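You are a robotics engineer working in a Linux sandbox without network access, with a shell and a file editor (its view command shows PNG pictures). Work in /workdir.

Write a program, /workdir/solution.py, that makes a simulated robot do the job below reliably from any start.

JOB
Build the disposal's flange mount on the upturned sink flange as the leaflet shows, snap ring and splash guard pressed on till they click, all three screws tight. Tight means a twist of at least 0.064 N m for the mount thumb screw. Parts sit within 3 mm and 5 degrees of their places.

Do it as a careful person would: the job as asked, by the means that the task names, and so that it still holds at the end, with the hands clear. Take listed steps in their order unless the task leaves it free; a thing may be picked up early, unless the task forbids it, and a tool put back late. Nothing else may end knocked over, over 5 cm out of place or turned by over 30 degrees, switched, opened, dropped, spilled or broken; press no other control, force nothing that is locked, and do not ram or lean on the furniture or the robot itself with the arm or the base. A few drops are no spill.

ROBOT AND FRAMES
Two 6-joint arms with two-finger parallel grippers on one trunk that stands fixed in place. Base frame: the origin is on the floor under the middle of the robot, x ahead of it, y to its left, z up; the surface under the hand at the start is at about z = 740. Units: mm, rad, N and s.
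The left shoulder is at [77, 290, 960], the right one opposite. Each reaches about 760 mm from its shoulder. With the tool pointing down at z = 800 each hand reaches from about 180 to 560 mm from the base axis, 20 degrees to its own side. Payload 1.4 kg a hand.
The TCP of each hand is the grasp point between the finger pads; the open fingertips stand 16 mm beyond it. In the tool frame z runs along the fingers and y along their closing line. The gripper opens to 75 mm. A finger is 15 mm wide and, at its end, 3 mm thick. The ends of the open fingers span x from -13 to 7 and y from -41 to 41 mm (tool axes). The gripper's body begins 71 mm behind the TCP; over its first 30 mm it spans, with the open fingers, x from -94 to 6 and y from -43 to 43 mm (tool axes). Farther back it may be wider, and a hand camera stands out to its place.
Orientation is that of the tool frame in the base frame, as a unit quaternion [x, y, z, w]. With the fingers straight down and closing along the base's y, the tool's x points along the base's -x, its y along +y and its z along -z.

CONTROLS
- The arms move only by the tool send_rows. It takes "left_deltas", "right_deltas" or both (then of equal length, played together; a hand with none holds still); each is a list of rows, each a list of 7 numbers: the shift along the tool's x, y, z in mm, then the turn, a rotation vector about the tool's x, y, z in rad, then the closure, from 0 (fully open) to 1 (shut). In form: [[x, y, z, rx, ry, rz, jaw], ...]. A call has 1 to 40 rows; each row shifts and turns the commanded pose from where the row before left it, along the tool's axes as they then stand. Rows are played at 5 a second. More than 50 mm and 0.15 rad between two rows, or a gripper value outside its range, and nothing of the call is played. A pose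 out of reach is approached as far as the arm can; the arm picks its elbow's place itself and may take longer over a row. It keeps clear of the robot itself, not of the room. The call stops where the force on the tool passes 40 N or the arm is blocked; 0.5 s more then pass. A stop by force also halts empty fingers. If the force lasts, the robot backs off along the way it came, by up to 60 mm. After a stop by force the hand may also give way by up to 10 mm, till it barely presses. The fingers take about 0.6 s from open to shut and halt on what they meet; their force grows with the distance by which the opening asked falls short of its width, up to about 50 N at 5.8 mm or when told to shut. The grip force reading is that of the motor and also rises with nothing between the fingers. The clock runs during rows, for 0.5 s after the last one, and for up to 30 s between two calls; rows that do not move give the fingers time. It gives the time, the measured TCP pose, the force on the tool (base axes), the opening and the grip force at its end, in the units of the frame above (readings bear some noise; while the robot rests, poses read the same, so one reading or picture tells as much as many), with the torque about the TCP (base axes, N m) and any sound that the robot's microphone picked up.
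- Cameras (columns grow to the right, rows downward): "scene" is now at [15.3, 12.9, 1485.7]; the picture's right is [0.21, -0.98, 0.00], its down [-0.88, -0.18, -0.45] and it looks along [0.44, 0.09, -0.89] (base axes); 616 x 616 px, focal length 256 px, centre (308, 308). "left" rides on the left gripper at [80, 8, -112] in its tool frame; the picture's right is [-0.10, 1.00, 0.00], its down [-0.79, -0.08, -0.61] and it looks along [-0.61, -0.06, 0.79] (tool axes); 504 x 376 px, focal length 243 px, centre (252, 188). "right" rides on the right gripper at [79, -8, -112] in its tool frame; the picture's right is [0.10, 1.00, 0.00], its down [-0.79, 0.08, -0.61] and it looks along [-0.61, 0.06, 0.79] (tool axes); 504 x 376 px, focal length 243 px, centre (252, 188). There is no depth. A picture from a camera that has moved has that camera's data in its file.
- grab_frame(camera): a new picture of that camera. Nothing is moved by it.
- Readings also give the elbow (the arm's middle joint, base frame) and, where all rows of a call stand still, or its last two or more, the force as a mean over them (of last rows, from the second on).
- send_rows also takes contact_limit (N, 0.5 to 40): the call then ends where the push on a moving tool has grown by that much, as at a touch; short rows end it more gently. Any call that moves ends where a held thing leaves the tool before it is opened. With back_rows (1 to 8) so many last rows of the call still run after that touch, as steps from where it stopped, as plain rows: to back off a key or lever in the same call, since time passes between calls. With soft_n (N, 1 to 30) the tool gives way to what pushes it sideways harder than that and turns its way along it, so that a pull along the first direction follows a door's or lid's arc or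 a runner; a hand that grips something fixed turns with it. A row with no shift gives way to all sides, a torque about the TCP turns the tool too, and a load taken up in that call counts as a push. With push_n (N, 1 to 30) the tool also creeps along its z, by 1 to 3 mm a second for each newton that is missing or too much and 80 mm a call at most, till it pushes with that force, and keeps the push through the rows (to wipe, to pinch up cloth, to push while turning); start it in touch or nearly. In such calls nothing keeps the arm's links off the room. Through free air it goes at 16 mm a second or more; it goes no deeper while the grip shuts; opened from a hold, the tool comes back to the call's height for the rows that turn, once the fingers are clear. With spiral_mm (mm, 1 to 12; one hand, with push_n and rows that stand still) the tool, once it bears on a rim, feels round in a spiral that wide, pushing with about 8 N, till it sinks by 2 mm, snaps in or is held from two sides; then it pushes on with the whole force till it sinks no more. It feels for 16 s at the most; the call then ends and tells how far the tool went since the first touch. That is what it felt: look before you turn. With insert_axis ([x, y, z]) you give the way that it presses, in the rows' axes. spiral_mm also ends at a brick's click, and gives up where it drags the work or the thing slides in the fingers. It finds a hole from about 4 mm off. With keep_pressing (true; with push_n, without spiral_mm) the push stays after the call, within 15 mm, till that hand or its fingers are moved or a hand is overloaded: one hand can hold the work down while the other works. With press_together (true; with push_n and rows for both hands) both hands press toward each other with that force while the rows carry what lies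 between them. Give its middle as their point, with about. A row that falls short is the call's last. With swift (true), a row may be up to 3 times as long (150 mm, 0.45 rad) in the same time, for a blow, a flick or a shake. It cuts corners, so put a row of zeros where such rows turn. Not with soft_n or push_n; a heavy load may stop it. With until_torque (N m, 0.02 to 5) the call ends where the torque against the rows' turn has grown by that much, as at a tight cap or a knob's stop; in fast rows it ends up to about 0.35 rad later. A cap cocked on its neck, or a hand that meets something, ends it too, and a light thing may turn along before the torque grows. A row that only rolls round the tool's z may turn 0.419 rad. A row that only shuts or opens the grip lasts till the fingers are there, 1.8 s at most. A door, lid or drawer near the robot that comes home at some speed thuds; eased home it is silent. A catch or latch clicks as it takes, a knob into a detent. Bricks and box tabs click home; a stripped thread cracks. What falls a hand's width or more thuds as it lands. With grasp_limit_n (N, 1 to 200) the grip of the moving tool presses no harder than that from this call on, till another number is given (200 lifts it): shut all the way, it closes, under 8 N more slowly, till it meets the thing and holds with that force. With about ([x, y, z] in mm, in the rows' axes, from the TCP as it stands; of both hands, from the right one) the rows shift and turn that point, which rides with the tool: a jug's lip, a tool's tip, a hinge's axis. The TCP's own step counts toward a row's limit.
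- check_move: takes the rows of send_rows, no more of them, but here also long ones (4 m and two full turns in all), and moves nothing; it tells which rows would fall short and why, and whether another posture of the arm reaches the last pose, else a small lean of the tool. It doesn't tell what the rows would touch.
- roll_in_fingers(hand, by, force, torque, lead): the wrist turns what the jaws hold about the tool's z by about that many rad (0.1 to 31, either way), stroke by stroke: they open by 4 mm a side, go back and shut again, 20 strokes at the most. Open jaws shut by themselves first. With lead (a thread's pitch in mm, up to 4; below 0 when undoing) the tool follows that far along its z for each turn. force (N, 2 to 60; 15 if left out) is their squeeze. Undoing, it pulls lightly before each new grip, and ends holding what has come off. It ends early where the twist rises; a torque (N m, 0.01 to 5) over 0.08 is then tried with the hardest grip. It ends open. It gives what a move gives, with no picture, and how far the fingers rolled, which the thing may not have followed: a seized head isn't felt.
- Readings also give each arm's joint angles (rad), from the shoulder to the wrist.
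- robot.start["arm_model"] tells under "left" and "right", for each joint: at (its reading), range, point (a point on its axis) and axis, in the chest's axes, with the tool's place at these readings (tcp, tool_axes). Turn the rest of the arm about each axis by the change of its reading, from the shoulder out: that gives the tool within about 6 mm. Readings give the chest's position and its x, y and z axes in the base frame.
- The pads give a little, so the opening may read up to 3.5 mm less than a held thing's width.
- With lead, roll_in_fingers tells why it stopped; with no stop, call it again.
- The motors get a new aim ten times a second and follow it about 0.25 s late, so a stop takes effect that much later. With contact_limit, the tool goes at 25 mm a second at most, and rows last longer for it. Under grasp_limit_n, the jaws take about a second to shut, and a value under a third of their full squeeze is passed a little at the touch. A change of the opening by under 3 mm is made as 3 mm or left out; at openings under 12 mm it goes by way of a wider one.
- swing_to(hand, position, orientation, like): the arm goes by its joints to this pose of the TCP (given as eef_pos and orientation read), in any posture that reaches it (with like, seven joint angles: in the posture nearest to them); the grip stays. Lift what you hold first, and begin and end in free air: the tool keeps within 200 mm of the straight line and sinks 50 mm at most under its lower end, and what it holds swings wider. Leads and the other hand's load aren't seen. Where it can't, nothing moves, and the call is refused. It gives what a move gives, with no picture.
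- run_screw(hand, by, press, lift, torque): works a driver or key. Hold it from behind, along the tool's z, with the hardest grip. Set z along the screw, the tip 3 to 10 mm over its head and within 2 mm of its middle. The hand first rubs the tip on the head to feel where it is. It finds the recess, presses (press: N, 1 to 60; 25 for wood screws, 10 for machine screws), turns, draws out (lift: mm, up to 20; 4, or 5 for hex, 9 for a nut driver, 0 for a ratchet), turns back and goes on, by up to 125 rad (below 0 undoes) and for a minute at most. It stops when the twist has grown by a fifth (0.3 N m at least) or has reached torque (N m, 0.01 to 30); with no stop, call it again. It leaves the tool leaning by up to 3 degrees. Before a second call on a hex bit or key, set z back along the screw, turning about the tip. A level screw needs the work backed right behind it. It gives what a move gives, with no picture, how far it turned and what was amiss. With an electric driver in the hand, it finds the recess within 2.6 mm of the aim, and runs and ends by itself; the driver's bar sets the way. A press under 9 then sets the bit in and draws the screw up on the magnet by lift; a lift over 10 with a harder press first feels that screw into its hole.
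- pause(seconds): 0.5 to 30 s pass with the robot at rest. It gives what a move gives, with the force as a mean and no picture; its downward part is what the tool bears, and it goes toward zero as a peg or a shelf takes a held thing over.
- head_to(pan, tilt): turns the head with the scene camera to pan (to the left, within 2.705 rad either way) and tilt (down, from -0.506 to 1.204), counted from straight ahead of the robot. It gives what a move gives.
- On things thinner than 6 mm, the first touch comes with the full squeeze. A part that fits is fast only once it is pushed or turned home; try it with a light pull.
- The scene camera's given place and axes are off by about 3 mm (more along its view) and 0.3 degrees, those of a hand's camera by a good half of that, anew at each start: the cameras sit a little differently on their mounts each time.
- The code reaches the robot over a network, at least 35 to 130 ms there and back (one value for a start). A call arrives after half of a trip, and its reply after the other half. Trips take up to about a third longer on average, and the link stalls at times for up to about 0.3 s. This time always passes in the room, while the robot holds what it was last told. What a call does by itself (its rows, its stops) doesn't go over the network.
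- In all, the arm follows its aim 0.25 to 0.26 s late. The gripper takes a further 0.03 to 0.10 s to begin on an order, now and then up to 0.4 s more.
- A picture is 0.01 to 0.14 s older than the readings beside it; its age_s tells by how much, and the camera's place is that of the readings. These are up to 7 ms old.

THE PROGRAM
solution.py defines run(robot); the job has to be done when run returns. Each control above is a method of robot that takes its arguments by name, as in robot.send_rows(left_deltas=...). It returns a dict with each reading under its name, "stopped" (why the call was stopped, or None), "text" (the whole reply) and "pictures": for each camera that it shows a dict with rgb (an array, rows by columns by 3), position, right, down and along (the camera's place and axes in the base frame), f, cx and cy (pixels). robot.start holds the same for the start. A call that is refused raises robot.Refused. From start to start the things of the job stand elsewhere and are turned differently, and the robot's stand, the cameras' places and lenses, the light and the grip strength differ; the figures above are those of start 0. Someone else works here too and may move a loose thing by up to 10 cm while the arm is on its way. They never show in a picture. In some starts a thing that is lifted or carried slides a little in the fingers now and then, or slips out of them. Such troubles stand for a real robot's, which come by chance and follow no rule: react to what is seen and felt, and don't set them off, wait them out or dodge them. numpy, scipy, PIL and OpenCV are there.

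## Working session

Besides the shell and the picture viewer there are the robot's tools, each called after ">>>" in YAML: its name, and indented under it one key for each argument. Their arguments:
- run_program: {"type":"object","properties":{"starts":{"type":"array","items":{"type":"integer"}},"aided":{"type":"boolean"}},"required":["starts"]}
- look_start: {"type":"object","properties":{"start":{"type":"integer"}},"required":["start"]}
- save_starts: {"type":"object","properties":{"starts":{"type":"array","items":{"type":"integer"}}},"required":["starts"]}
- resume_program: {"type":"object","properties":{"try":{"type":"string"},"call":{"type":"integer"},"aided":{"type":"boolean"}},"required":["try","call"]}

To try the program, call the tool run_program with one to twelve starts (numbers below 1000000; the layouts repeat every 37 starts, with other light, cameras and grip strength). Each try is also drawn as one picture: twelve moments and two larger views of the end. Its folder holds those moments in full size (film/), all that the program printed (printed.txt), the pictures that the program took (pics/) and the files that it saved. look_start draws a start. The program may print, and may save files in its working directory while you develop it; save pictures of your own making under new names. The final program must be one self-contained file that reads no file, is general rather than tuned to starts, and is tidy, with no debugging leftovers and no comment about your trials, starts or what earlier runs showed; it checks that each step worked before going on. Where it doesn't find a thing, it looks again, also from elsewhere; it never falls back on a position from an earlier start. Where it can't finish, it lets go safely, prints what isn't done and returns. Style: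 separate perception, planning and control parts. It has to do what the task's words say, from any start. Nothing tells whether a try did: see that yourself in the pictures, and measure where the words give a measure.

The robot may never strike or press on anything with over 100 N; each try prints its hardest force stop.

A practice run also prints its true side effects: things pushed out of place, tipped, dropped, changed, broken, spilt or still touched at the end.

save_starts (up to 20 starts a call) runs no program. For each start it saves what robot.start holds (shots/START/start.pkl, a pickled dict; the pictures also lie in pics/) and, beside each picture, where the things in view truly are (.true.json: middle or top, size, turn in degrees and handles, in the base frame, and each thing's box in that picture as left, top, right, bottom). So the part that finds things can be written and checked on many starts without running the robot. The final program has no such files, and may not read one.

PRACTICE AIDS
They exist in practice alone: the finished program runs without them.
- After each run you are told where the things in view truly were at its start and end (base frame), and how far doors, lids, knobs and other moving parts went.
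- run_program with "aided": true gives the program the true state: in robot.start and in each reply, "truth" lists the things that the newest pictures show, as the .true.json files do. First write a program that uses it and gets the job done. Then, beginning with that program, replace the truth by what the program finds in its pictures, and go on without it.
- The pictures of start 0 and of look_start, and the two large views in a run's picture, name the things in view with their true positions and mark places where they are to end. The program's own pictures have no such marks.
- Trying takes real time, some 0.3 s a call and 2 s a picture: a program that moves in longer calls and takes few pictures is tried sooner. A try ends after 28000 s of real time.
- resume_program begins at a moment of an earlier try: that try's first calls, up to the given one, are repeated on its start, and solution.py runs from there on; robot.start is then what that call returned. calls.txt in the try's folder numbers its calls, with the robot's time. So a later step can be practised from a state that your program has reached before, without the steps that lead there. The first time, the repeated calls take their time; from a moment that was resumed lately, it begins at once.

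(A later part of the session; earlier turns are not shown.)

```bash
cd /workdir; python3 -c "
import pickle,numpy as np
np.set_printoptions(precision=2,suppress=True)
for s in range(20):
    d=pickle.load(open(f'shots/{s}/start.pkl','rb'))
    p=d['pictures']
    print(s,d.get('head pan, tilt'),p['scene']['position'],p['scene']['along'],p['scene']['f'],p['scene']['rgb'].shape,[ (p[c]['f'],p[c]['rgb'].shape[:2]) for c in ('left','right')],d['left_eef_pos'],d['right_eef_pos'],d['chest position'],d['left_orientation'],d['right_orientation'])
"; python3 -c "
from PIL import Image
o=Image.new('RGB',(504*4,376*5))
for i in range(10):
    for j,c in enumerate(('left','right')):
        m=Image.open(f'shots/{i}/pics/000_{c}.png').rotate(180)
        o.paste(m.resize((504,376)),(((i%2)*2+j)*504,(i//2)*376))
o.save('m.png')
"
```

```text
0 [0.208, 1.107] [  15.3   12.9 1485.7] [ 0.44  0.09 -0.89] 255.8 (616, 616, 3) [(243.1, (376, 504)), (243.1, (376, 504))] [305.0, 137.3, 970.2] [302.4, -142.2, 969.7] [0.0, 0.1, 960.1] [0.003, 1.0, 0.002, 0.004] [-0.002, 1.0, 0.001, 0.004]
1 None [-746.6 2890.9 1708.4] [-0.08 -0.97 -0.24] 397.7 (616, 616, 3) [(243.1, (376, 504)), (243.1, (376, 504))] [304.1, 135.1, 969.8] [281.5, -181.6, 1025.8] [-0.0, -0.1, 960.1] [0.002, 1.0, -0.005, -0.001] [-0.002, 1.0, -0.001, 0.004]
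2 None [-1711.5  2907.2  2213.1] [ 0.3  -0.87 -0.39] 647.3 (616, 616, 3) [(243.1, (376, 504)), (243.1, (376, 504))] [312.7, 106.0, 969.4] [336.9, -217.8, 1027.7] [-0.1, 0.2, 959.9] [0.003, 1.0, 0.002, -0.01] [0.0, 1.0, 0.01, 0.023]
3 [0.218, 1.154] [  11.9   12.8 1482.8] [ 0.4   0.09 -0.91] 235.8 (616, 616, 3) [(243.1, (376, 504)), (243.1, (376, 504))] [288.7, 420.5, 968.0] [324.2, -227.7, 968.9] [0.1, -0.0, 960.1] [-0.003, 1.0, 0.007, -0.002] [0.0, 1.0, -0.001, 0.003]
4 None [-697.5 2301.9 2271.5] [-0.22 -0.8  -0.55] 289.2 (616, 616, 3) [(243.1, (376, 504)), (243.1, (376, 504))] [264.4, 65.6, 970.4] [337.3, -205.9, 968.7] [-0.1, -0.1, 960.0] [0.002, 1.0, -0.007, 0.001] [-0.002, 1.0, -0.003, -0.001]
5 [-0.045, 1.038] [  21.2   -3.  1490.2] [ 0.51 -0.02 -0.86] 308.6 (616, 616, 3) [(243.1, (376, 504)), (243.1, (376, 504))] [272.4, 32.0, 969.3] [286.0, -271.1, 1006.2] [-0.1, -0.0, 960.1] [0.003, 1.0, -0.001, 0.005] [0.0, 1.0, 0.004, 0.002]
6 None [-824.2 2920.5 1642.5] [-0.08 -0.98 -0.21] 389.5 (616, 616, 3) [(243.1, (376, 504)), (243.1, (376, 504))] [255.4, 92.1, 1020.9] [299.8, -147.3, 969.1] [-0.0, 0.0, 960.1] [0.002, 1.0, -0.006, -0.001] [-0.002, 1.0, 0.005, 0.003]
7 None [ -49.3 2437.3 1677.2] [-0.42 -0.87 -0.27] 287.7 (616, 616, 3) [(243.1, (376, 504)), (243.1, (376, 504))] [290.4, 415.5, 968.3] [310.6, -245.4, 1002.0] [-0.1, -0.2, 960.1] [-0.002, 1.0, 0.002, -0.003] [-0.001, 1.0, -0.003, 0.003]
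8 [0.25, 1.063] [  17.6   16.2 1488.6] [ 0.47  0.12 -0.87] 237.5 (616, 616, 3) [(243.1, (376, 504)), (243.1, (376, 504))] [256.9, 91.1, 1023.0] [296.0, -151.3, 1025.8] [0.1, 0.0, 959.8] [0.003, 1.0, -0.003, 0.001] [-0.003, 1.0, 0.003, -0.003]
9 [0.07, 1.061] [  19.6    4.6 1488.6] [ 0.49  0.03 -0.87] 231.3 (616, 616, 3) [(243.1, (376, 504)), (243.1, (376, 504))] [317.0, 107.7, 970.8] [291.0, -161.9, 1027.3] [0.0, 0.0, 960.1] [0.002, 1.0, -0.007, 0.005] [-0.002, 1.0, 0.006, 0.001]
10 None [-1597.   2172.9  1855.7] [ 0.33 -0.85 -0.4 ] 445.1 (616, 616, 3) [(243.1, (376, 504)), (243.1, (376, 504))] [302.4, 138.8, 1018.1] [343.9, -189.0, 968.6] [0.0, -0.0, 960.1] [0.003, 1.0, -0.005, 0.0] [-0.003, 1.0, -0.005, -0.006]
11 [-0.042, 1.065] [  19.4   -2.8 1488.4] [ 0.48 -0.02 -0.87] 244.4 (616, 616, 3) [(243.1, (376, 504)), (243.1, (376, 504))] [315.9, 104.5, 970.6] [323.0, -225.7, 969.5] [-0.1, 0.2, 959.9] [0.002, 1.0, -0.006, 0.001] [0.0, 1.0, 0.004, 0.001]
12 [-0.037, 1.056] [  20.1   -2.4 1489. ] [ 0.49 -0.02 -0.87] 266.0 (616, 616, 3) [(243.1, (376, 504)), (243.1, (376, 504))] [269.7, 49.6, 969.3] [278.1, -183.6, 1011.3] [-0.1, -0.0, 959.9] [0.002, 1.0, -0.002, 0.005] [-0.001, 1.0, 0.004, -0.003]
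13 None [-418.  2412.1 1948.8] [-0.28 -0.87 -0.4 ] 286.6 (616, 616, 3) [(243.1, (376, 504)), (243.1, (376, 504))] [255.7, 86.9, 1008.4] [301.3, -143.4, 990.2] [-0.0, -0.1, 960.0] [0.004, 1.0, 0.003, -0.006] [0.0, 1.0, 0.003, -0.001]
14 None [-1390.2  2353.4  1591.3] [ 0.15 -0.97 -0.2 ] 350.6 (616, 616, 3) [(243.1, (376, 504)), (243.1, (376, 504))] [279.5, 437.7, 966.2] [324.7, -223.5, 968.2] [-0.1, 0.0, 960.0] [-0.002, 1.0, 0.006, -0.001] [-0.001, 1.0, 0.004, 0.001]
15 None [-1299.   2337.5  1915.2] [ 0.06 -0.92 -0.38] 330.5 (616, 616, 3) [(243.1, (376, 504)), (243.1, (376, 504))] [253.2, 98.1, 1023.1] [306.4, -131.2, 969.4] [-0.1, 0.1, 960.1] [0.004, 1.0, -0.004, -0.002] [-0.002, 1.0, 0.004, 0.001]
16 None [-913.4 2232.7 2175.2] [-0.14 -0.85 -0.51] 296.1 (616, 616, 3) [(243.1, (376, 504)), (243.1, (376, 504))] [272.3, -10.6, 972.2] [338.0, -278.6, 1010.1] [-0.1, 0.0, 960.1] [0.002, 1.0, -0.007, 0.0] [0.0, 1.0, 0.004, 0.008]
17 [0.049, 1.098] [  17.2    3.1 1486.3] [ 0.45  0.02 -0.89] 277.1 (616, 616, 3) [(243.1, (376, 504)), (243.1, (376, 504))] [270.7, 42.3, 969.0] [349.6, -308.5, 968.5] [-0.1, 0.2, 960.1] [0.002, 1.0, 0.002, 0.004] [-0.005, 1.0, 0.004, 0.006]
18 None [-1388.2  2388.   1772.1] [ 0.08 -0.95 -0.29] 336.8 (616, 616, 3) [(243.1, (376, 504)), (243.1, (376, 504))] [321.5, 96.9, 970.5] [253.9, -96.2, 1002.3] [0.1, 0.1, 959.9] [0.002, 1.0, 0.002, 0.007] [-0.003, 1.0, 0.005, -0.002]
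19 None [-1721.3  2462.3  1869. ] [ 0.36 -0.89 -0.29] 566.7 (616, 616, 3) [(243.1, (376, 504)), (243.1, (376, 504))] [274.1, 17.0, 970.6] [347.4, -250.1, 969.3] [0.0, -0.0, 960.0] [0.003, 1.0, -0.003, 0.006] [-0.001, 1.0, 0.005, 0.0]
```

View /workdir/runs/002_start1/pics/000_scene.png

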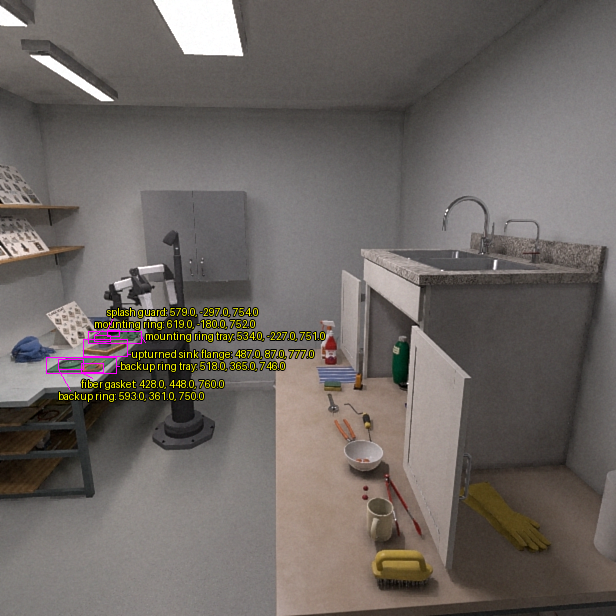

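View /workdir/m.png

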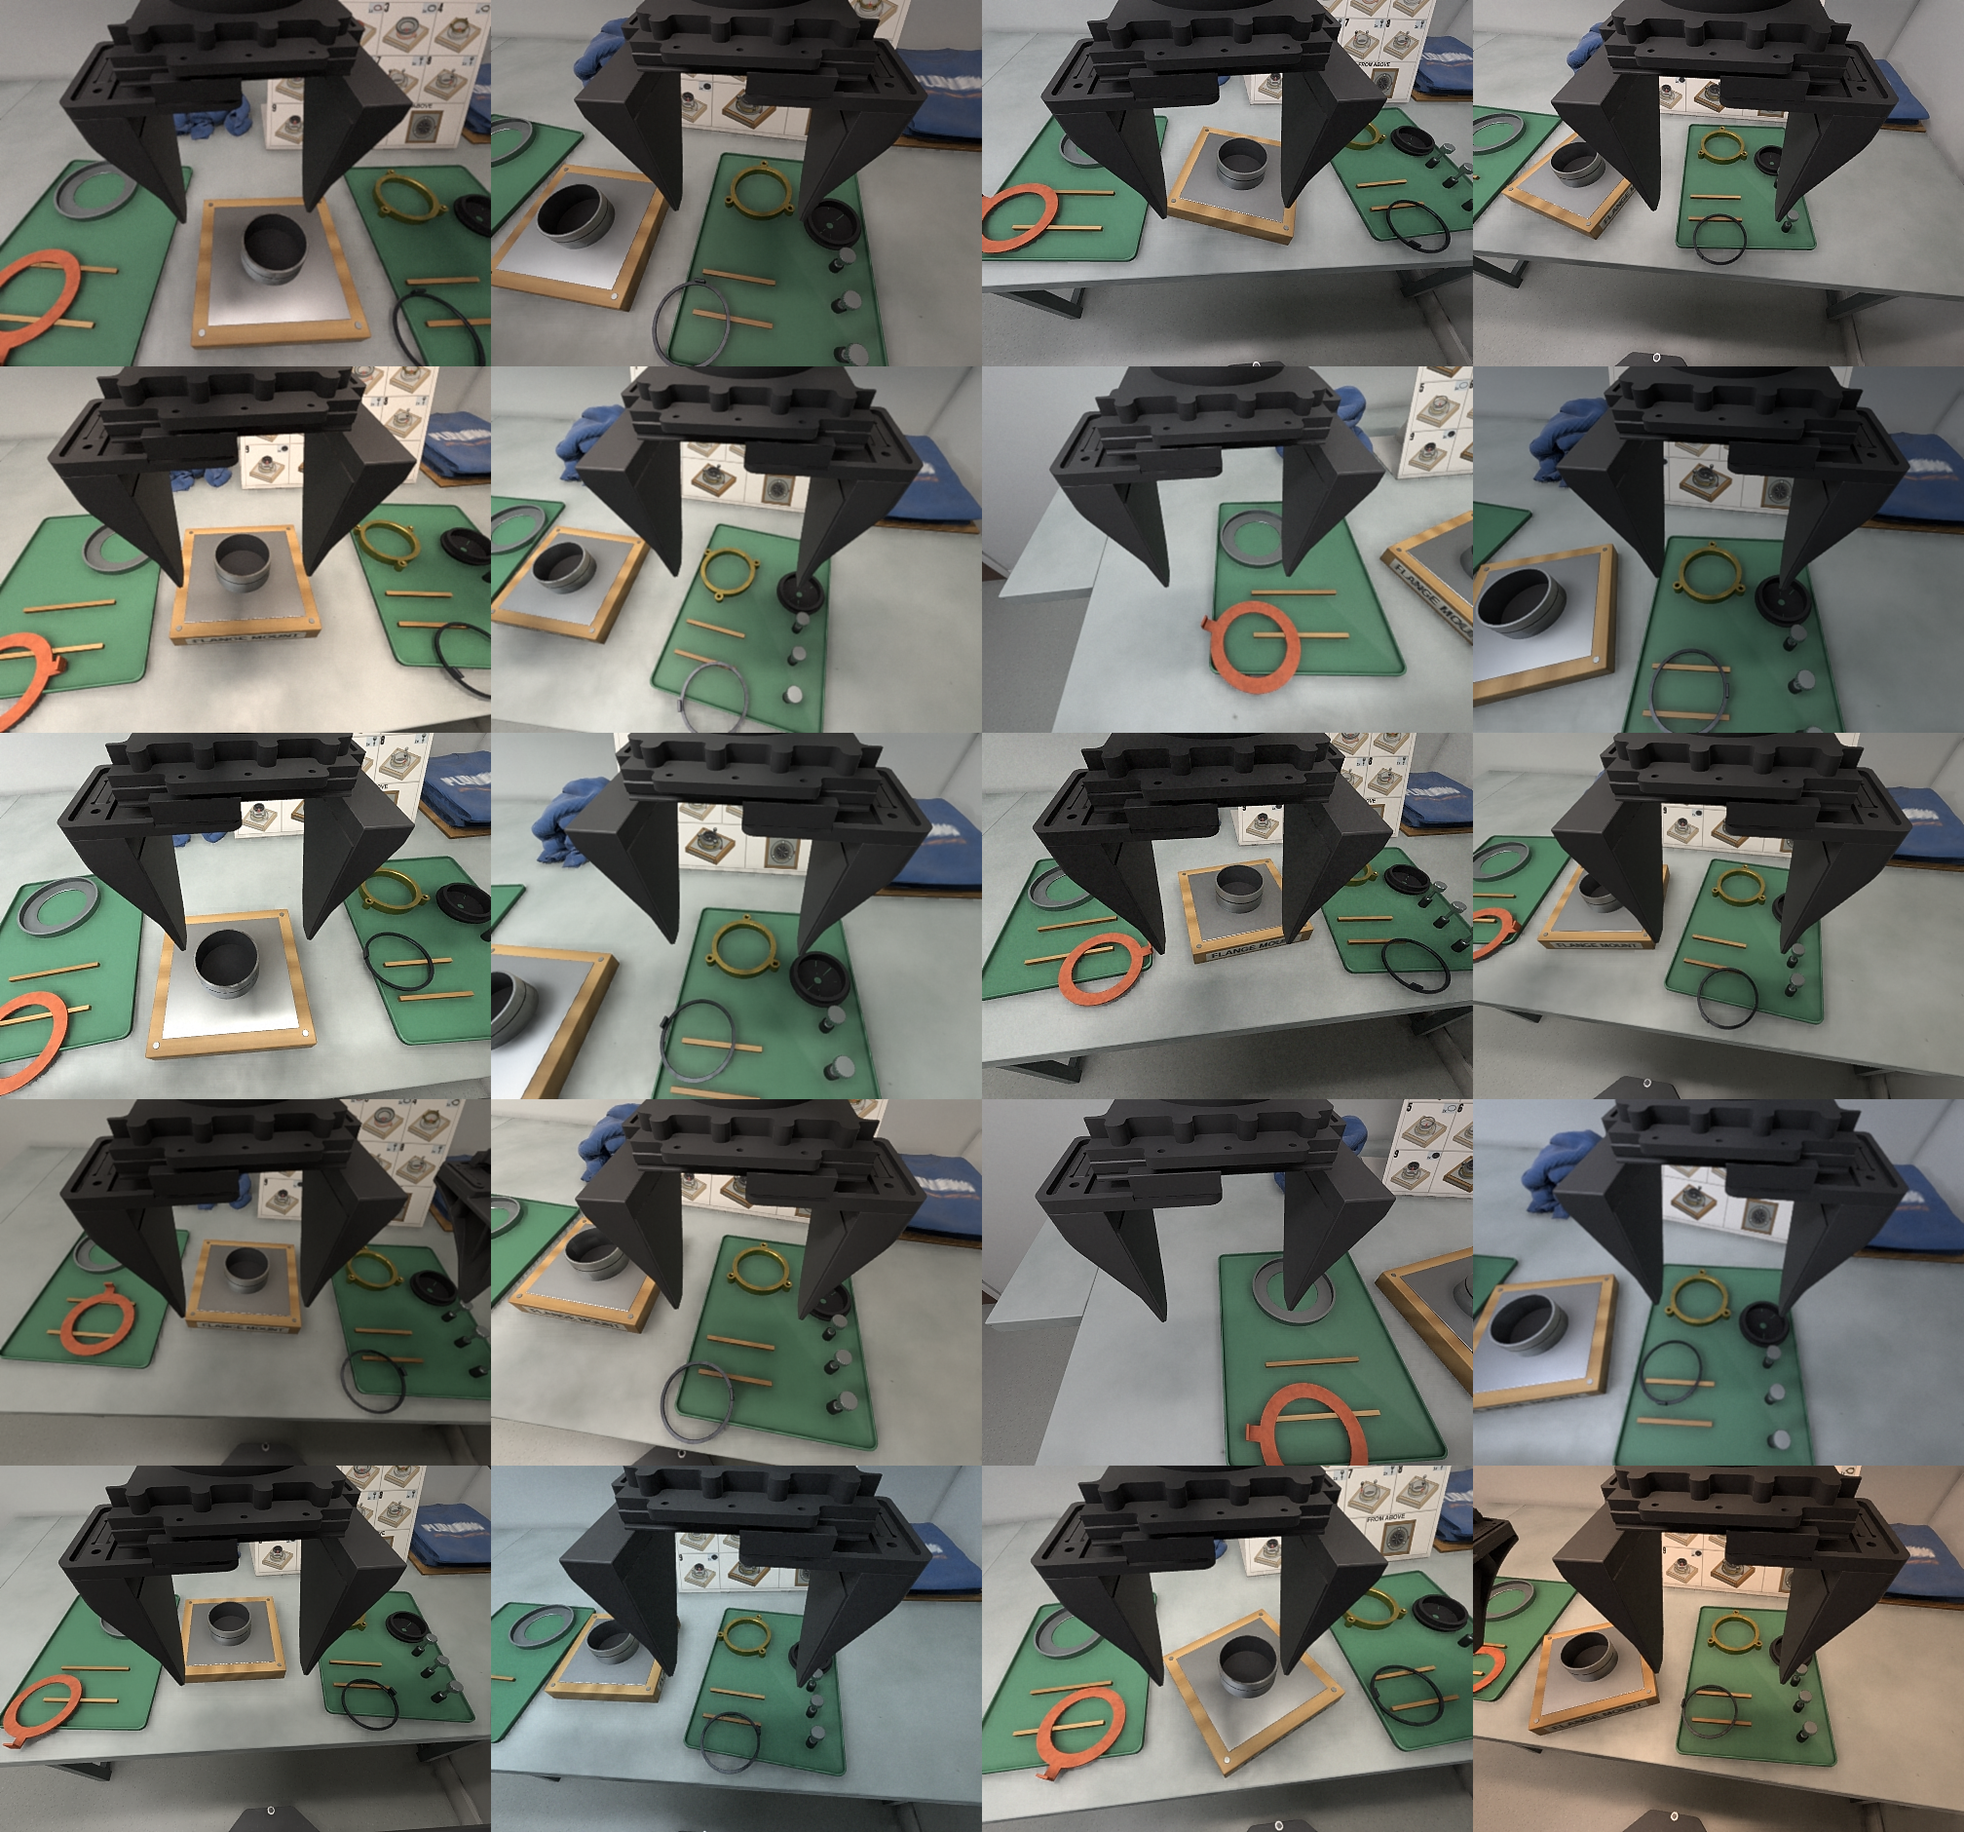

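>>> save_starts:
  starts: [20,21,22,23,24,25,26,27,28,29,30,31,32,33,34,35,36,37,38,39]

```text
shots/20: start.pkl, pics/000_scene.true.json, pics/000_right.true.json, pics/000_left.true.json
shots/21: start.pkl, pics/000_scene.true.json, pics/000_right.true.json, pics/000_left.true.json
shots/22: start.pkl, pics/000_scene.true.json, pics/000_right.true.json, pics/000_left.true.json
shots/23: start.pkl, pics/000_scene.true.json, pics/000_right.true.json, pics/000_left.true.json
shots/24: start.pkl, pics/000_scene.true.json, pics/000_right.true.json, pics/000_left.true.json
shots/25: start.pkl, pics/000_scene.true.json, pics/000_right.true.json, pics/000_left.true.json
shots/26: start.pkl, pics/000_scene.true.json, pics/000_right.true.json, pics/000_left.true.json
shots/27: start.pkl, pics/000_scene.true.json, pics/000_right.true.json, pics/000_left.true.json
shots/28: start.pkl, pics/000_scene.true.json, pics/000_right.true.json, pics/000_left.true.json
shots/29: start.pkl, pics/000_scene.true.json, pics/000_right.true.json, pics/000_left.true.json
shots/30: start.pkl, pics/000_scene.true.json, pics/000_right.true.json, pics/000_left.true.json
shots/31: start.pkl, pics/000_scene.true.json, pics/000_right.true.json, pics/000_left.true.json
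shots/32: start.pkl, pics/000_scene.true.json, pics/000_right.true.json, pics/000_left.true.json
shots/33: start.pkl, pics/000_scene.true.json, pics/000_right.true.json, pics/000_left.true.json
shots/34: start.pkl, pics/000_scene.true.json, pics/000_right.true.json, pics/000_left.true.json
shots/35: start.pkl, pics/000_scene.true.json, pics/000_right.true.json, pics/000_left.true.json
shots/36: start.pkl, pics/000_scene.true.json, pics/000_right.true.json, pics/000_left.true.json
shots/37: start.pkl, pics/000_scene.true.json, pics/000_right.true.json, pics/000_left.true.json
shots/38: start.pkl, pics/000_scene.true.json, pics/000_right.true.json, pics/000_left.true.json
shots/39: start.pkl, pics/000_scene.true.json, pics/000_right.true.json, pics/000_left.true.json
```

```bash
cd /workdir; mkdir -p dev; cat > dev/tab.py <<'E'
import json,pickle,glob
import numpy as np
for s in range(40):
    th={}
    for c in ('scene','left','right'):
        d=json.load(open(f'shots/{s}/pics/000_{c}.true.json'))
        for t in d['things']:
            th.setdefault(t['name'],{})[tuple(t['centre'])]=t
    def g(n):
        return ' '.join(f"({t['centre'][0]:.0f},{t['centre'][1]:.0f},{t['centre'][2]:.0f}|{t['yaw']:.0f},t{t['tilt']})" for t in th.get(n,{}).values())
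    d=pickle.load(open(f'shots/{s}/start.pkl','rb'))
    print(s,'H' if 'head pan, tilt' in d else '-','F',g('upturned sink flange'),'G',g('fiber gasket'),'B',g('backup ring'),'M',g('mounting ring'),'S',g('snap ring'),'SG',g('splash guard'),'L',g('flange mount leaflet'), set(th)-{'upturned sink flange','fiber gasket','backup ring','mounting ring','snap ring','splash guard','flange mount leaflet','mount thumb screw','mounting ring tray','backup ring tray'} or '')
E
python3 dev/tab.py
```

```text
0 H F (357,88,777|88,t0) G (331,405,760|-179,t0) B (519,377,750|134,t0) M (458,-165,752|-93,t0) S (252,-92,759|-2,t1) SG (405,-276,754|-93,t0) L (691,-159,873|-94,t0) 
1 - F (487,87,777|-18,t0) G (428,448,760|65,t1) B (593,361,750|-93,t0) M (619,-180,752|-85,t0) S (381,-192,759|139,t1) SG (579,-297,754|-85,t0) L  
2 - F (443,87,777|-94,t0) G (330,392,759|-82,t1) B (548,295,750|178,t0) M (491,-196,752|-159,t0) S (282,-196,759|107,t1) SG (458,-324,754|-99,t0) L  
3 H F (359,30,777|-161,t0) G (305,402,760|63,t1) B (491,358,750|175,t0) M (459,-203,752|-87,t0) S (285,-197,759|-87,t0) SG (416,-318,754|-87,t0) L (715,-199,873|-92,t0) 
4 - F (331,98,777|88,t0) G (276,384,759|102,t1) B (506,404,750|-171,t0) M (466,-202,752|-93,t0) S (325,-150,759|74,t1) SG (412,-313,754|-93,t0) L (753,-149,873|-93,t0) 
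5 H F (489,-24,777|-83,t0) G (387,193,759|-73,t1) B (585,311,750|108,t0) M (578,-277,752|-95,t0) S (332,-276,759|143,t1) SG (520,-385,754|-95,t0) L  
6 - F (460,88,777|-92,t0) G (373,348,760|4,t0) B (546,396,750|-100,t0) M (510,-177,752|-91,t0) S (277,-112,757|-77,t11) SG (459,-289,754|-91,t0) L  
7 - F (368,29,777|-78,t0) G (227,335,760|81,t1) B (439,296,750|-92,t0) M (462,-207,752|-89,t0) S (329,-178,756|177,t5) SG (416,-321,754|-89,t0) L  
8 H F (497,111,777|0,t0) G (358,436,759|175,t6) B (575,332,750|78,t0) M (558,-139,752|5,t0) S (335,-128,759|-69,t1) SG (503,-272,754|-97,t0) L  
9 H F (421,85,777|-65,t0) G (375,335,758|162,t5) B (576,401,750|-73,t0) M (550,-164,752|-87,t0) S (367,-138,759|86,t1) SG (508,-280,754|-87,t0) L  
10 - F (543,88,777|-104,t0) G (451,363,760|-31,t0) B (647,368,750|152,t0) M (612,-190,752|-93,t0) S (367,-123,756|-175,t11) SG (557,-301,754|-93,t0) L  
11 H F (419,36,777|177,t0) G (366,274,760|-134,t1) B (578,341,750|-179,t0) M (576,-241,752|-92,t0) S (416,-177,759|-113,t1) SG (524,-353,754|-92,t0) L  
12 H F (465,19,777|-83,t0) G (341,238,760|-87,t1) B (519,287,750|-76,t0) M (517,-249,752|-90,t0) S (381,-235,758|-20,t8) SG (468,-362,754|-90,t0) L  
13 - F (526,33,777|-86,t0) G (413,302,760|-79,t0) B (613,328,750|-134,t0) M (629,-228,752|-93,t0) S (497,-171,759|153,t1) SG (576,-339,754|-93,t0) L  
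14 - F (484,56,777|-94,t0) G (360,385,760|-14,t1) B (557,365,750|-19,t0) M (563,-219,752|-92,t0) S (319,-140,755|151,t9) SG (510,-331,754|-92,t0) L  
15 - F (423,87,777|92,t0) G (316,293,760|-36,t1) B (523,362,750|-89,t0) M (512,-152,752|-39,t0) S (280,-186,758|78,t8) SG (470,-294,754|-95,t0) L  
16 - F (340,-23,777|-170,t0) G (291,198,760|67,t1) B (492,268,750|-85,t0) M (464,-269,752|-87,t0) S (220,-261,759|26,t1) SG (421,-384,754|-87,t0) L (726,-265,873|-94,t0) 
17 H F (432,2,777|-84,t0) G (298,297,760|144,t0) B (485,312,750|-16,t0) M (511,-235,752|-85,t0) S (333,-190,759|174,t1) SG (472,-352,754|-85,t0) L  
18 - F (361,96,777|-100,t0) G (265,358,760|-164,t1) B (476,364,750|-73,t0) M (475,-171,752|-93,t0) S (319,-107,759|15,t1) SG (420,-282,754|-93,t0) L  
19 - F (473,-34,777|83,t0) G (408,210,760|39,t1) B (586,263,750|-89,t0) M (536,-263,752|-178,t0) S (327,-255,759|-84,t1) SG (506,-392,754|-96,t0) L  
20 H F (387,75,777|-6,t0) G (295,429,759|-77,t1) B (505,353,750|-97,t0) M (495,-142,752|-57,t0) S (345,-164,758|77,t8) SG (478,-277,754|-93,t0) L  
21 - F (408,28,777|-163,t0) G (319,379,760|-141,t1) B (517,299,750|0,t0) M (488,-216,752|-160,t0) S (305,-244,757|169,t7) SG (455,-347,754|-88,t0) L  
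22 - F (444,77,777|-6,t0) G (394,312,758|-46,t5) B (582,371,750|-76,t0) M (543,-178,752|-58,t0) S (349,-184,759|29,t1) SG (509,-314,754|-93,t0) L  
23 - F (421,88,777|-78,t0) G (438,358,760|102,t0) B (595,334,750|4,t0) M (571,-142,752|-88,t0) S (340,-125,759|38,t1) SG (526,-256,754|-88,t0) L  
24 - F (445,88,777|-92,t0) G (388,319,758|-144,t6) B (600,371,750|177,t0) M (600,-173,752|-87,t0) S (457,-135,759|-23,t1) SG (558,-289,754|-87,t0) L  
25 - F (402,94,777|103,t0) G (321,349,760|27,t0) B (503,363,750|-89,t0) M (523,-200,752|-97,t0) S (350,-146,759|-1,t0) SG (460,-306,754|-97,t0) L  
26 H F (390,103,777|-95,t0) G (310,367,760|-94,t0) B (468,364,750|-94,t0) M (463,-159,752|-87,t0) S (228,-187,759|-31,t1) SG (421,-274,754|-87,t0) L (720,-164,873|-92,t0) 
27 - F (413,91,777|-86,t0) G (326,456,760|-66,t1) B (492,358,750|-94,t0) M (457,-204,752|-94,t0) S (275,-211,756|10,t6) SG (401,-313,754|-94,t0) L (716,-146,873|-87,t0) 
28 - F (465,97,777|-86,t0) G (351,341,760|-93,t1) B (563,403,750|49,t0) M (565,-155,752|-92,t0) S (320,-114,759|-159,t1) SG (512,-266,754|-92,t0) L  
29 - F (317,77,777|81,t0) G (294,376,760|123,t0) B (464,344,750|-94,t0) M (469,-166,752|-91,t0) S (232,-185,759|-97,t1) SG (419,-278,754|-91,t0) L  
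30 - F (377,92,777|-15,t0) G (334,359,760|99,t1) B (550,404,750|165,t0) M (482,-130,752|-177,t0) S (276,-116,759|35,t1) SG (447,-266,754|-90,t0) L (735,-159,873|-93,t0) 
31 - F (465,90,777|100,t0) G (329,430,759|24,t1) B (513,349,750|-91,t0) M (516,-153,752|-17,t0) S (269,-140,758|171,t13) SG (467,-287,754|-85,t0) L (765,-156,873|-103,t0) 
32 H F (460,30,777|-90,t0) G (318,391,760|49,t1) B (517,317,750|-92,t0) M (510,-208,752|-89,t0) S (262,-119,754|-36,t8) SG (463,-322,754|-89,t0) L  
33 - F (375,73,777|168,t0) G (358,425,760|7,t1) B (556,328,750|151,t0) M (511,-179,752|-91,t0) S (276,-145,759|-133,t1) SG (461,-291,754|-91,t0) L  
34 - F (456,28,777|-94,t0) G (324,248,760|105,t1) B (530,296,750|-95,t0) M (518,-190,752|-92,t0) S (323,-177,757|17,t6) SG (465,-301,754|-92,t0) L  
35 - F (369,77,777|-72,t0) G (351,439,759|122,t1) B (519,316,750|-4,t0) M (525,-161,752|-91,t0) S (341,-171,758|5,t8) SG (475,-273,754|-91,t0) L  
36 - F (384,33,777|166,t0) G (273,306,760|3,t1) B (486,317,750|-85,t0) M (475,-256,752|-97,t0) S (273,-260,756|156,t5) SG (414,-363,754|-97,t0) L  
37 - F (357,88,777|88,t0) G (331,405,760|-179,t0) B (519,377,750|134,t0) M (458,-165,752|-93,t0) S (252,-92,759|-2,t1) SG (405,-276,754|-93,t0) L (691,-159,873|-94,t0) 
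38 H F (487,87,777|-18,t0) G (428,448,760|65,t1) B (593,361,750|-93,t0) M (619,-180,752|-85,t0) S (381,-192,759|139,t1) SG (579,-297,754|-85,t0) L  
39 - F (443,87,777|-94,t0) G (330,392,759|-82,t1) B (548,295,750|178,t0) M (491,-196,752|-159,t0) S (282,-196,759|107,t1) SG (458,-324,754|-99,t0) L  
```

```bash
cd /workdir; cat > dev/base.py <<'E'
import numpy as np, pickle, json, time
from scipy.spatial.transform import Rotation as Rot
from PIL import Image
np.set_printoptions(precision=2, suppress=True, linewidth=160)
DOWN = np.diag([-1.0, 1.0, -1.0])
def rz(a): return Rot.from_euler('z', a, degrees=True).as_matrix()
def ry(a): return Rot.from_euler('y', a, degrees=True).as_matrix()
def rx(a): return Rot.from_euler('x', a, degrees=True).as_matrix()
CAM = {'left': np.array([80., 8, -112]), 'right': np.array([79., -8, -112])}
class Arm:
    def __init__(s, robot, side):
        s.r, s.side = robot, side
        s.read(robot.start)
        s.cp, s.cR = s.p.copy(), s.R.copy()
        s.jaw = 1 - s.w / 75
        s.jaw = min(1, max(0, s.jaw))
    def read(s, d):
        s.last = d
        s.p = np.array(d[s.side + '_eef_pos']); s.R = Rot.from_quat(d[s.side + '_orientation']).as_matrix()
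        s.f = np.array(d[s.side + '_contact_force']); s.w = d[s.side + '_gripper_width']; s.q = np.array(d[s.side + '_joint angles'])
    def rows(s, p, R, step=40, astep=0.12, jaw=None, hold=0):
        jaw = s.jaw if jaw is None else jaw
        rv = Rot.from_matrix(s.cR.T @ R).as_rotvec()
        n = int(max(1, np.ceil(np.linalg.norm(p - s.cp) / step), np.ceil(np.linalg.norm(rv) / astep)))
        out = []; Rk = s.cR
        for k in range(n):
            d = Rk.T @ (p - s.cp) / n
            out.append([*map(float, d), *map(float, rv / n), float(jaw)])
            Rk = Rk @ Rot.from_rotvec(rv / n).as_matrix()
        return out + [[0, 0, 0, 0, 0, 0, float(jaw)]] * hold
    def go(s, p, R=None, step=40, astep=0.12, jaw=None, hold=0, verbose=True, **kw):
        p = np.array(p, float); R = s.cR if R is None else R
        rows = s.rows(p, R, step, astep, jaw, hold)
        if jaw is not None: s.jaw = jaw
        for i in range(0, len(rows), 40):
            d = s.r.send_rows(**{s.side + '_deltas': rows[i:i + 40]}, **kw)
            s.read(d)
            if d['stopped']: print('STOP', d['stopped']); break
        s.cp, s.cR = p, R
        if verbose: print(s.side, 'cmd', p, 'err', s.p - p, 'rot err', np.degrees(Rot.from_matrix(s.R @ R.T).as_rotvec()), 'f', s.f, 'w', s.w, 'q', s.q, 't', d['clock'])
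        return d
    def shot(s, name=None):
        d = s.r.grab_frame(camera=s.side)
        if name: pickle.dump(d, open(name + '.pkl', 'wb'))
        return d
E
cat > dev/e1.py <<'E'
def run(robot):
    L, R = Arm(robot, 'left'), Arm(robot, 'right')
    d = robot.pause(seconds=1.0); print(d.keys()); print(d['text'])
    d = robot.send_rows(right_deltas=[[0,0,0,0,0,0,0]]); print(d.keys()); print(d['text']); print(d['pictures'].keys())
    d = robot.send_rows(right_deltas=[[0,0,0,0,0,0,0]]); print(d['text'])
    d = R.shot(); print(d.keys(), d['text'])
    L.go([300, 350, 1000])
    n = np.array([-0.81, 0.05, 0.59])
    c = np.array([691., -159, 873]); u = np.array([0.07, 1, 0]); v = np.cross(u, n)*-1
    if v[2] < 0: v = -v
    Rt = ry(-40) @ DOWN
    for k, (a, b, dist) in enumerate([(0, 0, 330), (110, 60, 210), (-110, 60, 210), (-110, -50, 210), (0, -50, 210), (110, -50, 210)]):
        cam = c + a * u + b * v + dist * n
        R.go(cam - Rt @ CAM['right'], Rt)
        R.shot('leaf%d' % k)
    R.go([300, -200, 970], DOWN)
    print(robot.start.get('truth'))
E
cat dev/base.py dev/e1.py > solution.py
```

```text
(no output)
```

>>> run_program:
  starts: [0]
  aided: true

```text
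start 0: the program ran to its end; ended at 16 s after 18 calls; force stops 0; side effects: none; picture: runs/004_start0/film.png
truly, at the start (base frame, mm): upturned sink flange middle [357.0, 88.0, 777.0], turned 88.0 degrees; fiber gasket middle [331.0, 405.0, 760.0], turned -179.0 degrees; backup ring middle [519.0, 377.0, 750.0], turned 134.0 degrees; mounting ring middle [458.0, -165.0, 752.0], turned -93.0 degrees; snap ring middle [252.0, -92.0, 759.0], turned -2.0 degrees; mount thumb screw middle [240.0, -270.0, 773.0], turned -93.0 degrees; mount thumb screw middle [290.0, -272.0, 773.0], turned -93.0 degrees; mount thumb screw middle [339.0, -275.0, 773.0], turned -93.0 degrees; splash guard middle [405.0, -276.0, 754.0], turned -93.0 degrees; mounting ring tray middle [368.0, -201.0, 751.0], turned -93.0 degrees; backup ring tray middle [420.0, 359.0, 746.0], turned -99.0 degrees; flange mount leaflet middle [691.0, -159.0, 873.0], turned -94.0 degrees
truly, at the end (base frame, mm): upturned sink flange middle [357.0, 88.0, 777.0], turned 88.0 degrees; fiber gasket middle [331.0, 405.0, 760.0], turned -179.0 degrees; backup ring middle [519.0, 377.0, 750.0], turned 134.0 degrees; mounting ring middle [458.0, -165.0, 752.0], turned -93.0 degrees; snap ring middle [252.0, -92.0, 759.0], turned -2.0 degrees; mount thumb screw middle [240.0, -270.0, 773.0], turned -93.0 degrees; mount thumb screw middle [290.0, -272.0, 773.0], turned -93.0 degrees; mount thumb screw middle [339.0, -275.0, 773.0], turned -93.0 degrees; splash guard middle [405.0, -276.0, 754.0], turned -93.0 degrees; backup ring tray middle [420.0, 359.0, 746.0], turned -99.0 degrees; mounting ring tray middle [368.0, -201.0, 751.0], turned -93.0 degrees
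 f [2.3 0.  1.2] w 75.0 q [-0.06  0.53  0.    1.1   0.84  1.54 -0.04] t 9.8
right cmd [ 616.21 -248.44  921.21] err [-103.51  -75.46   11.29] rot err [-0.21  0.85 -0.44] f [3.  0.3 0.5] w 75.0 q [-0.06  0.28  0.    1.8   0.38  1.54 -0.04] t 11.0
right cmd [ 623.91 -138.44  921.21] err [-104.41  -75.87   18.79] rot err [ 0.03 -0.6   0.25] f [-1.6 -1.4 -0.3] w 75.0 q [0.22 0.31 0.   1.74 0.39 1.71 0.16] t 12.2
right cmd [631.61 -28.44 921.21] err [-106.41  -75.16   19.49] rot err [ 0.24 -0.24  0.33] f [-3.2 -1.5 -1.4] w 75.0 q [0.46 0.49 0.   1.48 0.53 1.86 0.36] t 13.5
right cmd [ 300. -200.  970.] err [-101.6  -75.7   15.1] rot err [-0.57 -0.46  0.11] f [0.4 1.3 1.1] w 75.0 q [ 0.14 -0.34  0.    2.09  1.39  1.58  0.14] t 16.1
[{'name': 'upturned sink flange', 'centre': [357.0, 88.0, 777.0], 'size': [200.0, 200.0, 74.0], 'yaw': 88.0, 'tilt': 0, 'foot_top_z': [740.0, 814.0]}, {'name': 'fiber gasket', 'centre': [331.0, 405.0, 760.0], 'size': [136.0, 120.0, 16.0], 'yaw': -179.0, 'tilt': 0, 'foot_top_z': [752.0, 768.0]}, {'name': 'backup ring', 'centre': [519.0, 377.0, 750.0], 'size': [137.0, 137.0, 13.0], 'yaw': 134.0, 'tilt': 0, 'foot_top_z': [744.0, 757.0]}, {'name': 'mounting ring', 'centre': [458.0, -165.0, 752.0], 'size': [112.0, 114.0, 16.0], 'yaw': -93.0, 'tilt': 0, 'foot_top_z': [744.0, 760.0]}, {'name': 'snap ring', 'centre': [252.0, -92.0, 759.0], 'size': [96.0, 94.0, 15.0], 'yaw': -2.0, 'tilt': 1, 'foot_top_z': [751.0, 767.0]}, {'name': 'mount thumb screw', 'centre': [240.0, -270.0, 773.0], 'size': [20.0, 20.0, 50.0], 'yaw': -93.0, 'tilt': 0, 'foot_top_z': [747.0, 798.0]}, {'name': 'mount thumb screw', 'centre': [290.0, -272.0, 773.0], 'size': [20.0, 20.0, 50.0], 'yaw': -93.0, 'tilt': 0, 'foot_top_z': [747.0, 798.0]}, {'name': 'mount thumb screw', 'centre': [339.0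, -275.0, 773.0], 'size': [20.0, 20.0, 50.0], 'yaw': -93.0, 'tilt': 0, 'foot_top_z': [747.0, 798.0]}, {'name': 'splash guard', 'centre': [405.0, -276.0, 754.0], 'size': [85.0, 85.0, 21.0], 'yaw': -93.0, 'tilt': 0, 'foot_top_z': [744.0, 765.0]}, {'name': 'mounting ring tray', 'centre': [368.0, -201.0, 751.0], 'size': [250.0, 330.0, 22.0], 'yaw': -93.0, 'tilt': 0, 'foot_top_z': [740.0, 762.0]}, {'name': 'backup ring tray', 'centre': [420.0, 359.0, 746.0], 'size': [250.0, 330.0, 12.0], 'yaw': -99.0, 'tilt': 0, 'foot_top_z': [740.0, 752.0]}, {'name': 'flange mount leaflet', 'centre': [691.0, -159.0, 873.0], 'size': [420.0, 193.0, 265.0], 'yaw': -94.0, 'tilt': 0, 'foot_top_z': [740.0, 1005.0]}]
```

```bash
cd /workdir; ls -R runs/004_start0 | head -70; cat runs/004_start0/printed.txt | cut -c1-300; cat runs/004_start0/calls.txt
```

```text
runs/004_start0:
calls.txt
film
film.png
leaf0.pkl
leaf1.pkl
leaf2.pkl
leaf3.pkl
leaf4.pkl
leaf5.pkl
pics
printed.txt
solution.py

runs/004_start0/film:
00_0s.png
01_0s.png
02_7s.png
03_7s.png
04_7s.png
05_7s.png
06_12s.png
07_12s.png
08_12s.png
09_12s.png
10_16s.png
11_16s.png

runs/004_start0/pics:
000_left.json
000_left.png
000_right.json
000_right.png
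000_scene.json
000_scene.png
004_right.json
004_right.png
008_right.json
008_right.png
010_right.json
010_right.png
012_right.json
012_right.png
014_right.json
014_right.png
017_right.json
017_right.png
019_right.json
019_right.png
dict_keys(['stopped', 'text', 'clock', 'left_eef_pos', 'left_orientation', 'left_contact_force', 'left_mean force', 'left_wrist_torque', 'left_gripper_width', 'left_gripper_force', 'left_joint angles', 'left_elbow', 'right_eef_pos', 'right_orientation', 'right_contact_force', 'right_mean force', 'ri
clock: 1.6
left_eef_pos: [305.0, 137.4, 970.2]
left_orientation: [0.003, 1.0, 0.002, 0.004]
left_contact_force: [-0.6, -0.5, 0.0]
left_mean force: [0.14, -0.1, 0.17]
left_wrist_torque: [0.01, -0.01, -0.04]
left_gripper_width: 75.0
left_gripper_force: 0.1
left_joint angles: [0.517, 0.223, 0.0, 1.614, 1.299, 1.578, 0.51]
left_elbow: [128.1, 261.0, 1217.0]
right_eef_pos: [302.5, -142.3, 969.7]
right_orientation: [-0.002, 1.0, 0.001, 0.004]
right_contact_force: [-0.1, -0.4, -0.3]
right_mean force: [0.34, -0.04, 0.18]
right_wrist_torque: [-0.01, 0.0, 0.0]
right_gripper_width: 75.0
right_gripper_force: 0.1
right_joint angles: [0.504, 0.204, 0.0, 1.641, 1.292, 1.573, 0.501]
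right_elbow: [124.1, -264.0, 1219.1]
chest position: [0.0, 0.1, 960.1]
chest axes: [[1.0, 0.0, 0.0], [0.0, 1.0, 0.0], [0.0, 0.0, 1.0]]
head pan, tilt: [0.208, 1.107]
dict_keys(['stopped', 'text', 'clock', 'left_eef_pos', 'left_orientation', 'left_contact_force', 'left_mean force', 'left_wrist_torque', 'left_gripper_width', 'left_gripper_force', 'left_joint angles', 'left_elbow', 'right_eef_pos', 'right_orientation', 'right_contact_force', 'right_mean force', 'ri
clock: 2.3
left_eef_pos: [305.0, 137.4, 970.2]
left_orientation: [0.003, 1.0, 0.002, 0.004]
left_contact_force: [0.2, 0.6, 0.1]
left_mean force: [-0.29, -0.09, 0.4]
left_wrist_torque: [-0.02, 0.02, 0.0]
left_gripper_width: 75.0
left_gripper_force: 0.1
left_joint angles: [0.517, 0.223, 0.0, 1.614, 1.299, 1.578, 0.51]
left_elbow: [128.1, 261.0, 1217.0]
right_eef_pos: [302.5, -142.3, 969.7]
right_orientation: [-0.002, 1.0, 0.001, 0.004]
right_contact_force: [0.7, 0.7, 0.2]
right_mean force: [-0.03, 0.07, 0.06]
right_wrist_torque: [-0.01, -0.03, -0.03]
right_gripper_width: 75.0
right_gripper_force: 0.1
right_joint angles: [0.504, 0.204, 0.0, 1.641, 1.292, 1.573, 0.501]
right_elbow: [124.1, -264.0, 1219.1]
right joints allow a turn about the tool's z of: [1.571, -2.618]
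chest position: [0.0, 0.1, 960.1]
chest axes: [[1.0, 0.0, 0.0], [0.0, 1.0, 0.0], [0.0, 0.0, 1.0]]
head pan, tilt: [0.208, 1.107]
dict_keys([])
clock: 3.1
left_eef_pos: [305.0, 137.4, 970.2]
left_orientation: [0.003, 1.0, 0.002, 0.004]
left_contact_force: [-0.2, 0.2, 0.1]
left_mean force: [-0.42, 0.1, -0.06]
left_wrist_torque: [0.01, 0.0, 0.01]
left_gripper_width: 75.0
left_gripper_force: 0.1
left_joint angles: [0.517, 0.223, 0.0, 1.614, 1.299, 1.578, 0.51]
left_elbow: [128.1, 261.0, 1217.0]
right_eef_pos: [302.5, -142.3, 969.7]
right_orientation: [-0.002, 1.0, 0.001, 0.004]
right_contact_force: [0.5, -0.3, 0.1]
right_mean force: [-0.13, -0.12, -0.02]
right_wrist_torque: [0.01, -0.01, 0.02]
right_gripper_width: 75.0
right_gripper_force: 0.0
right_joint angles: [0.504, 0.204, 0.0, 1.641, 1.292, 1.573, 0.501]
right_elbow: [124.1, -264.0, 1219.1]
right joints allow a turn about the tool's z of: [1.571, -2.618]
chest position: [0.0, 0.1, 960.1]
chest axes: [[1.0, 0.0, 0.0], [0.0, 1.0, 0.0], [0.0, 0.0, 1.0]]
head pan, tilt: [0.208, 1.107]
dict_keys(['stopped', 'text', 'taken', 'truth', 'pictures']) taken
left cmd [ 300.  350. 1000.] err [-1.4  0.8 -5. ] rot err [0.46 0.34 0.35] f [-1.4 -1.3 -0.3] w 75.0 q [-0.17  0.05  0.    1.71  1.37  1.58 -0.17] t 4.9
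right cmd [ 556.21 -134.5  1032.68] err [-4.91  1.8   3.82] rot err [0.32 0.38 0.12] f [-3.4 -0.9 -2.6] w 75.0 q [0.38 0.58 0.   0.96 0.95 1.8  0.3 ] t 6.9
right cmd [ 696.51  -32.98 1010.69] err [-101.91  -77.92   28.51] rot err [ 0.76 -1.73 -0.09] f [-3.1 -1.6  0.1] w 75.0 q [0.39 0.92 0.   0.34 1.18 1.82 0.3 ] t 8.0
right cmd [ 681.11 -252.98 1010.69] err [-103.91  -73.52    6.61] rot err [-0.14  1.36 -0.29] f [2.3 0.  1.2] w 75.0 q [-0.06  0.53  0.    1.1   0.84  1.54 -0.04] t 9.8
right cmd [ 616.21 -248.44  921.21] err [-103.51  -75.46   11.29] rot err [-0.21  0.85 -0.44] f [3.  0.3 0.5] w 75.0 q [-0.06  0.28  0.    1.8   0.38  1.54 -0.04] t 11.0
right cmd [ 623.91 -138.44  921.21] err [-104.41  -75.87   18.79] rot err [ 0.03 -0.6   0.25] f [-1.6 -1.4 -0.3] w 75.0 q [0.22 0.31 0.   1.74 0.39 1.71 0.16] t 12.2
right cmd [631.61 -28.44 921.21] err [-106.41  -75.16   19.49] rot err [ 0.24 -0.24  0.33] f [-3.2 -1.5 -1.4] w 75.0 q [0.46 0.49 0.   1.48 0.53 1.86 0.36] t 13.5
right cmd [ 300. -200.  970.] err [-101.6  -75.7   15.1] rot err [-0.57 -0.46  0.11] f [0.4 1.3 1.1] w 75.0 q [ 0.14 -0.34  0.    2.09  1.39  1.58  0.14] t 16.1
[{'name': 'upturned sink flange', 'centre': [357.0, 88.0, 777.0], 'size': [200.0, 200.0, 74.0], 'yaw': 88.0, 'tilt': 0, 'foot_top_z': [740.0, 814.0]}, {'name': 'fiber gasket', 'centre': [331.0, 405.0, 760.0], 'size': [136.0, 120.0, 16.0], 'yaw': -179.0, 'tilt': 0, 'foot_top_z': [752.0, 768.0]}, {'na
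1 1.6 s pause
2 2.3 s send_rows
3 3.1 s send_rows
4 3.1 s grab_frame
5 4.9 s send_rows
6 6.9 s send_rows
7 7.0 s grab_frame
8 8.0 s send_rows
9 8.0 s grab_frame
10 9.8 s send_rows
11 9.8 s grab_frame
12 11.0 s send_rows
13 11.1 s grab_frame
14 12.2 s send_rows
15 12.3 s grab_frame
16 13.5 s send_rows
17 13.5 s grab_frame
18 16.1 s send_rows
```

View /workdir/runs/004_start0/film.png

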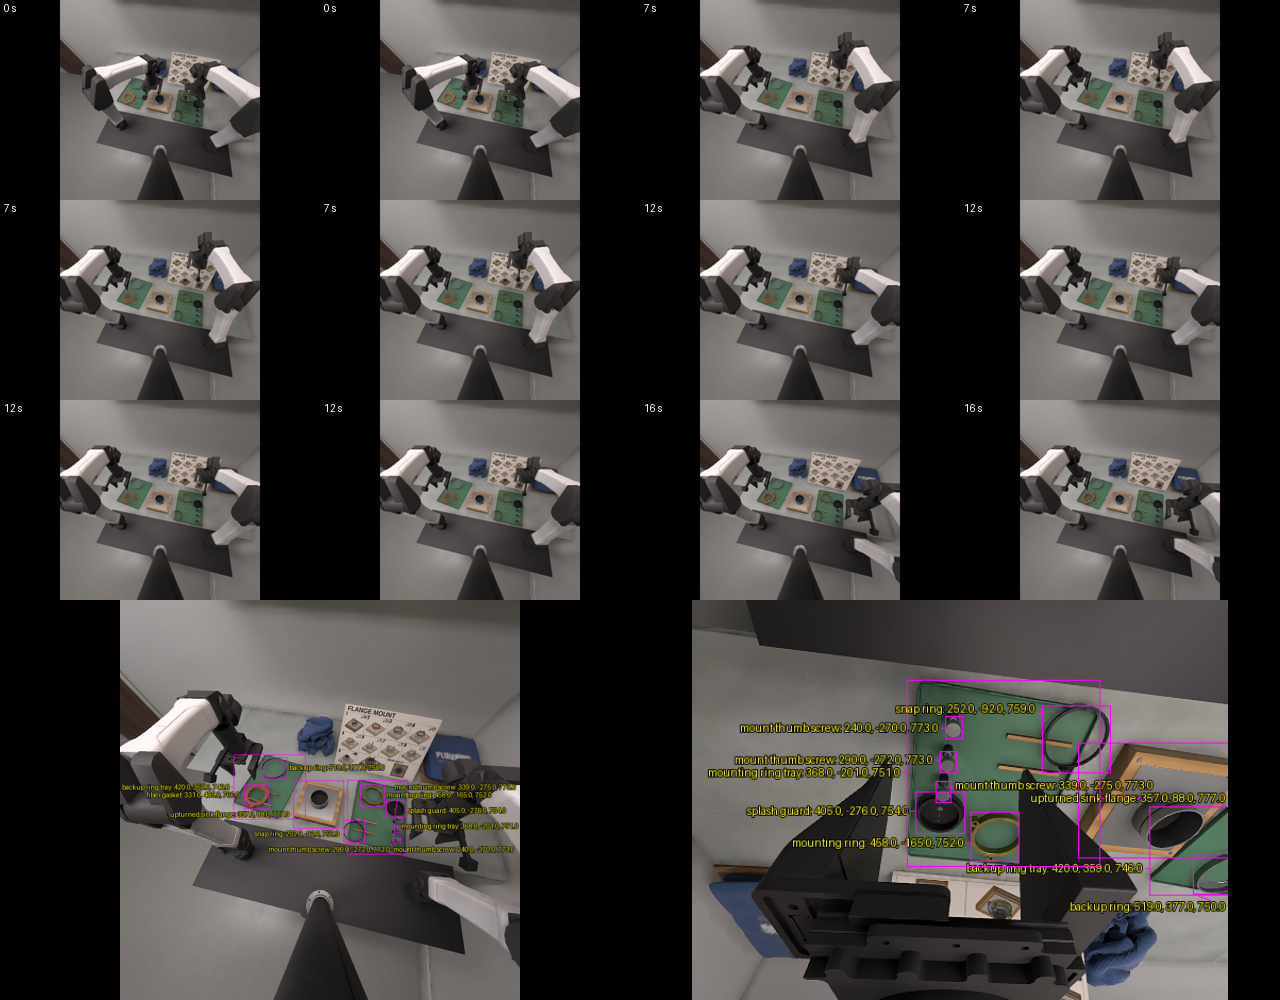

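```bash
cd /workdir; cat > dev/mont.py <<'E'
import sys
from PIL import Image, ImageDraw
# usage: mont.py out cols scale files...
out,cols,sc=sys.argv[1],int(sys.argv[2]),float(sys.argv[3]); fs=sys.argv[4:]
ims=[]
for f in fs:
    m=Image.open(f).convert('RGB')
    if m.size==(504,376): m=m.rotate(180)
    m=m.resize((int(m.size[0]*sc),int(m.size[1]*sc)),Image.LANCZOS)
    ImageDraw.Draw(m).text((3,3),'/'.join(f.split('/')[-3::2]),fill=(255,255,0))
    ims.append(m)
W=max(m.size[0] for m in ims);H=max(m.size[1] for m in ims)
o=Image.new('RGB',(W*cols,H*((len(ims)+cols-1)//cols)))
for i,m in enumerate(ims): o.paste(m,((i%cols)*W,(i//cols)*H))
o.save(out)
E
python3 dev/mont.py m.png 2 1.6 runs/004_start0/pics/0{08,10,12,14,17,19}_right.png
```

```text
(no output)
```

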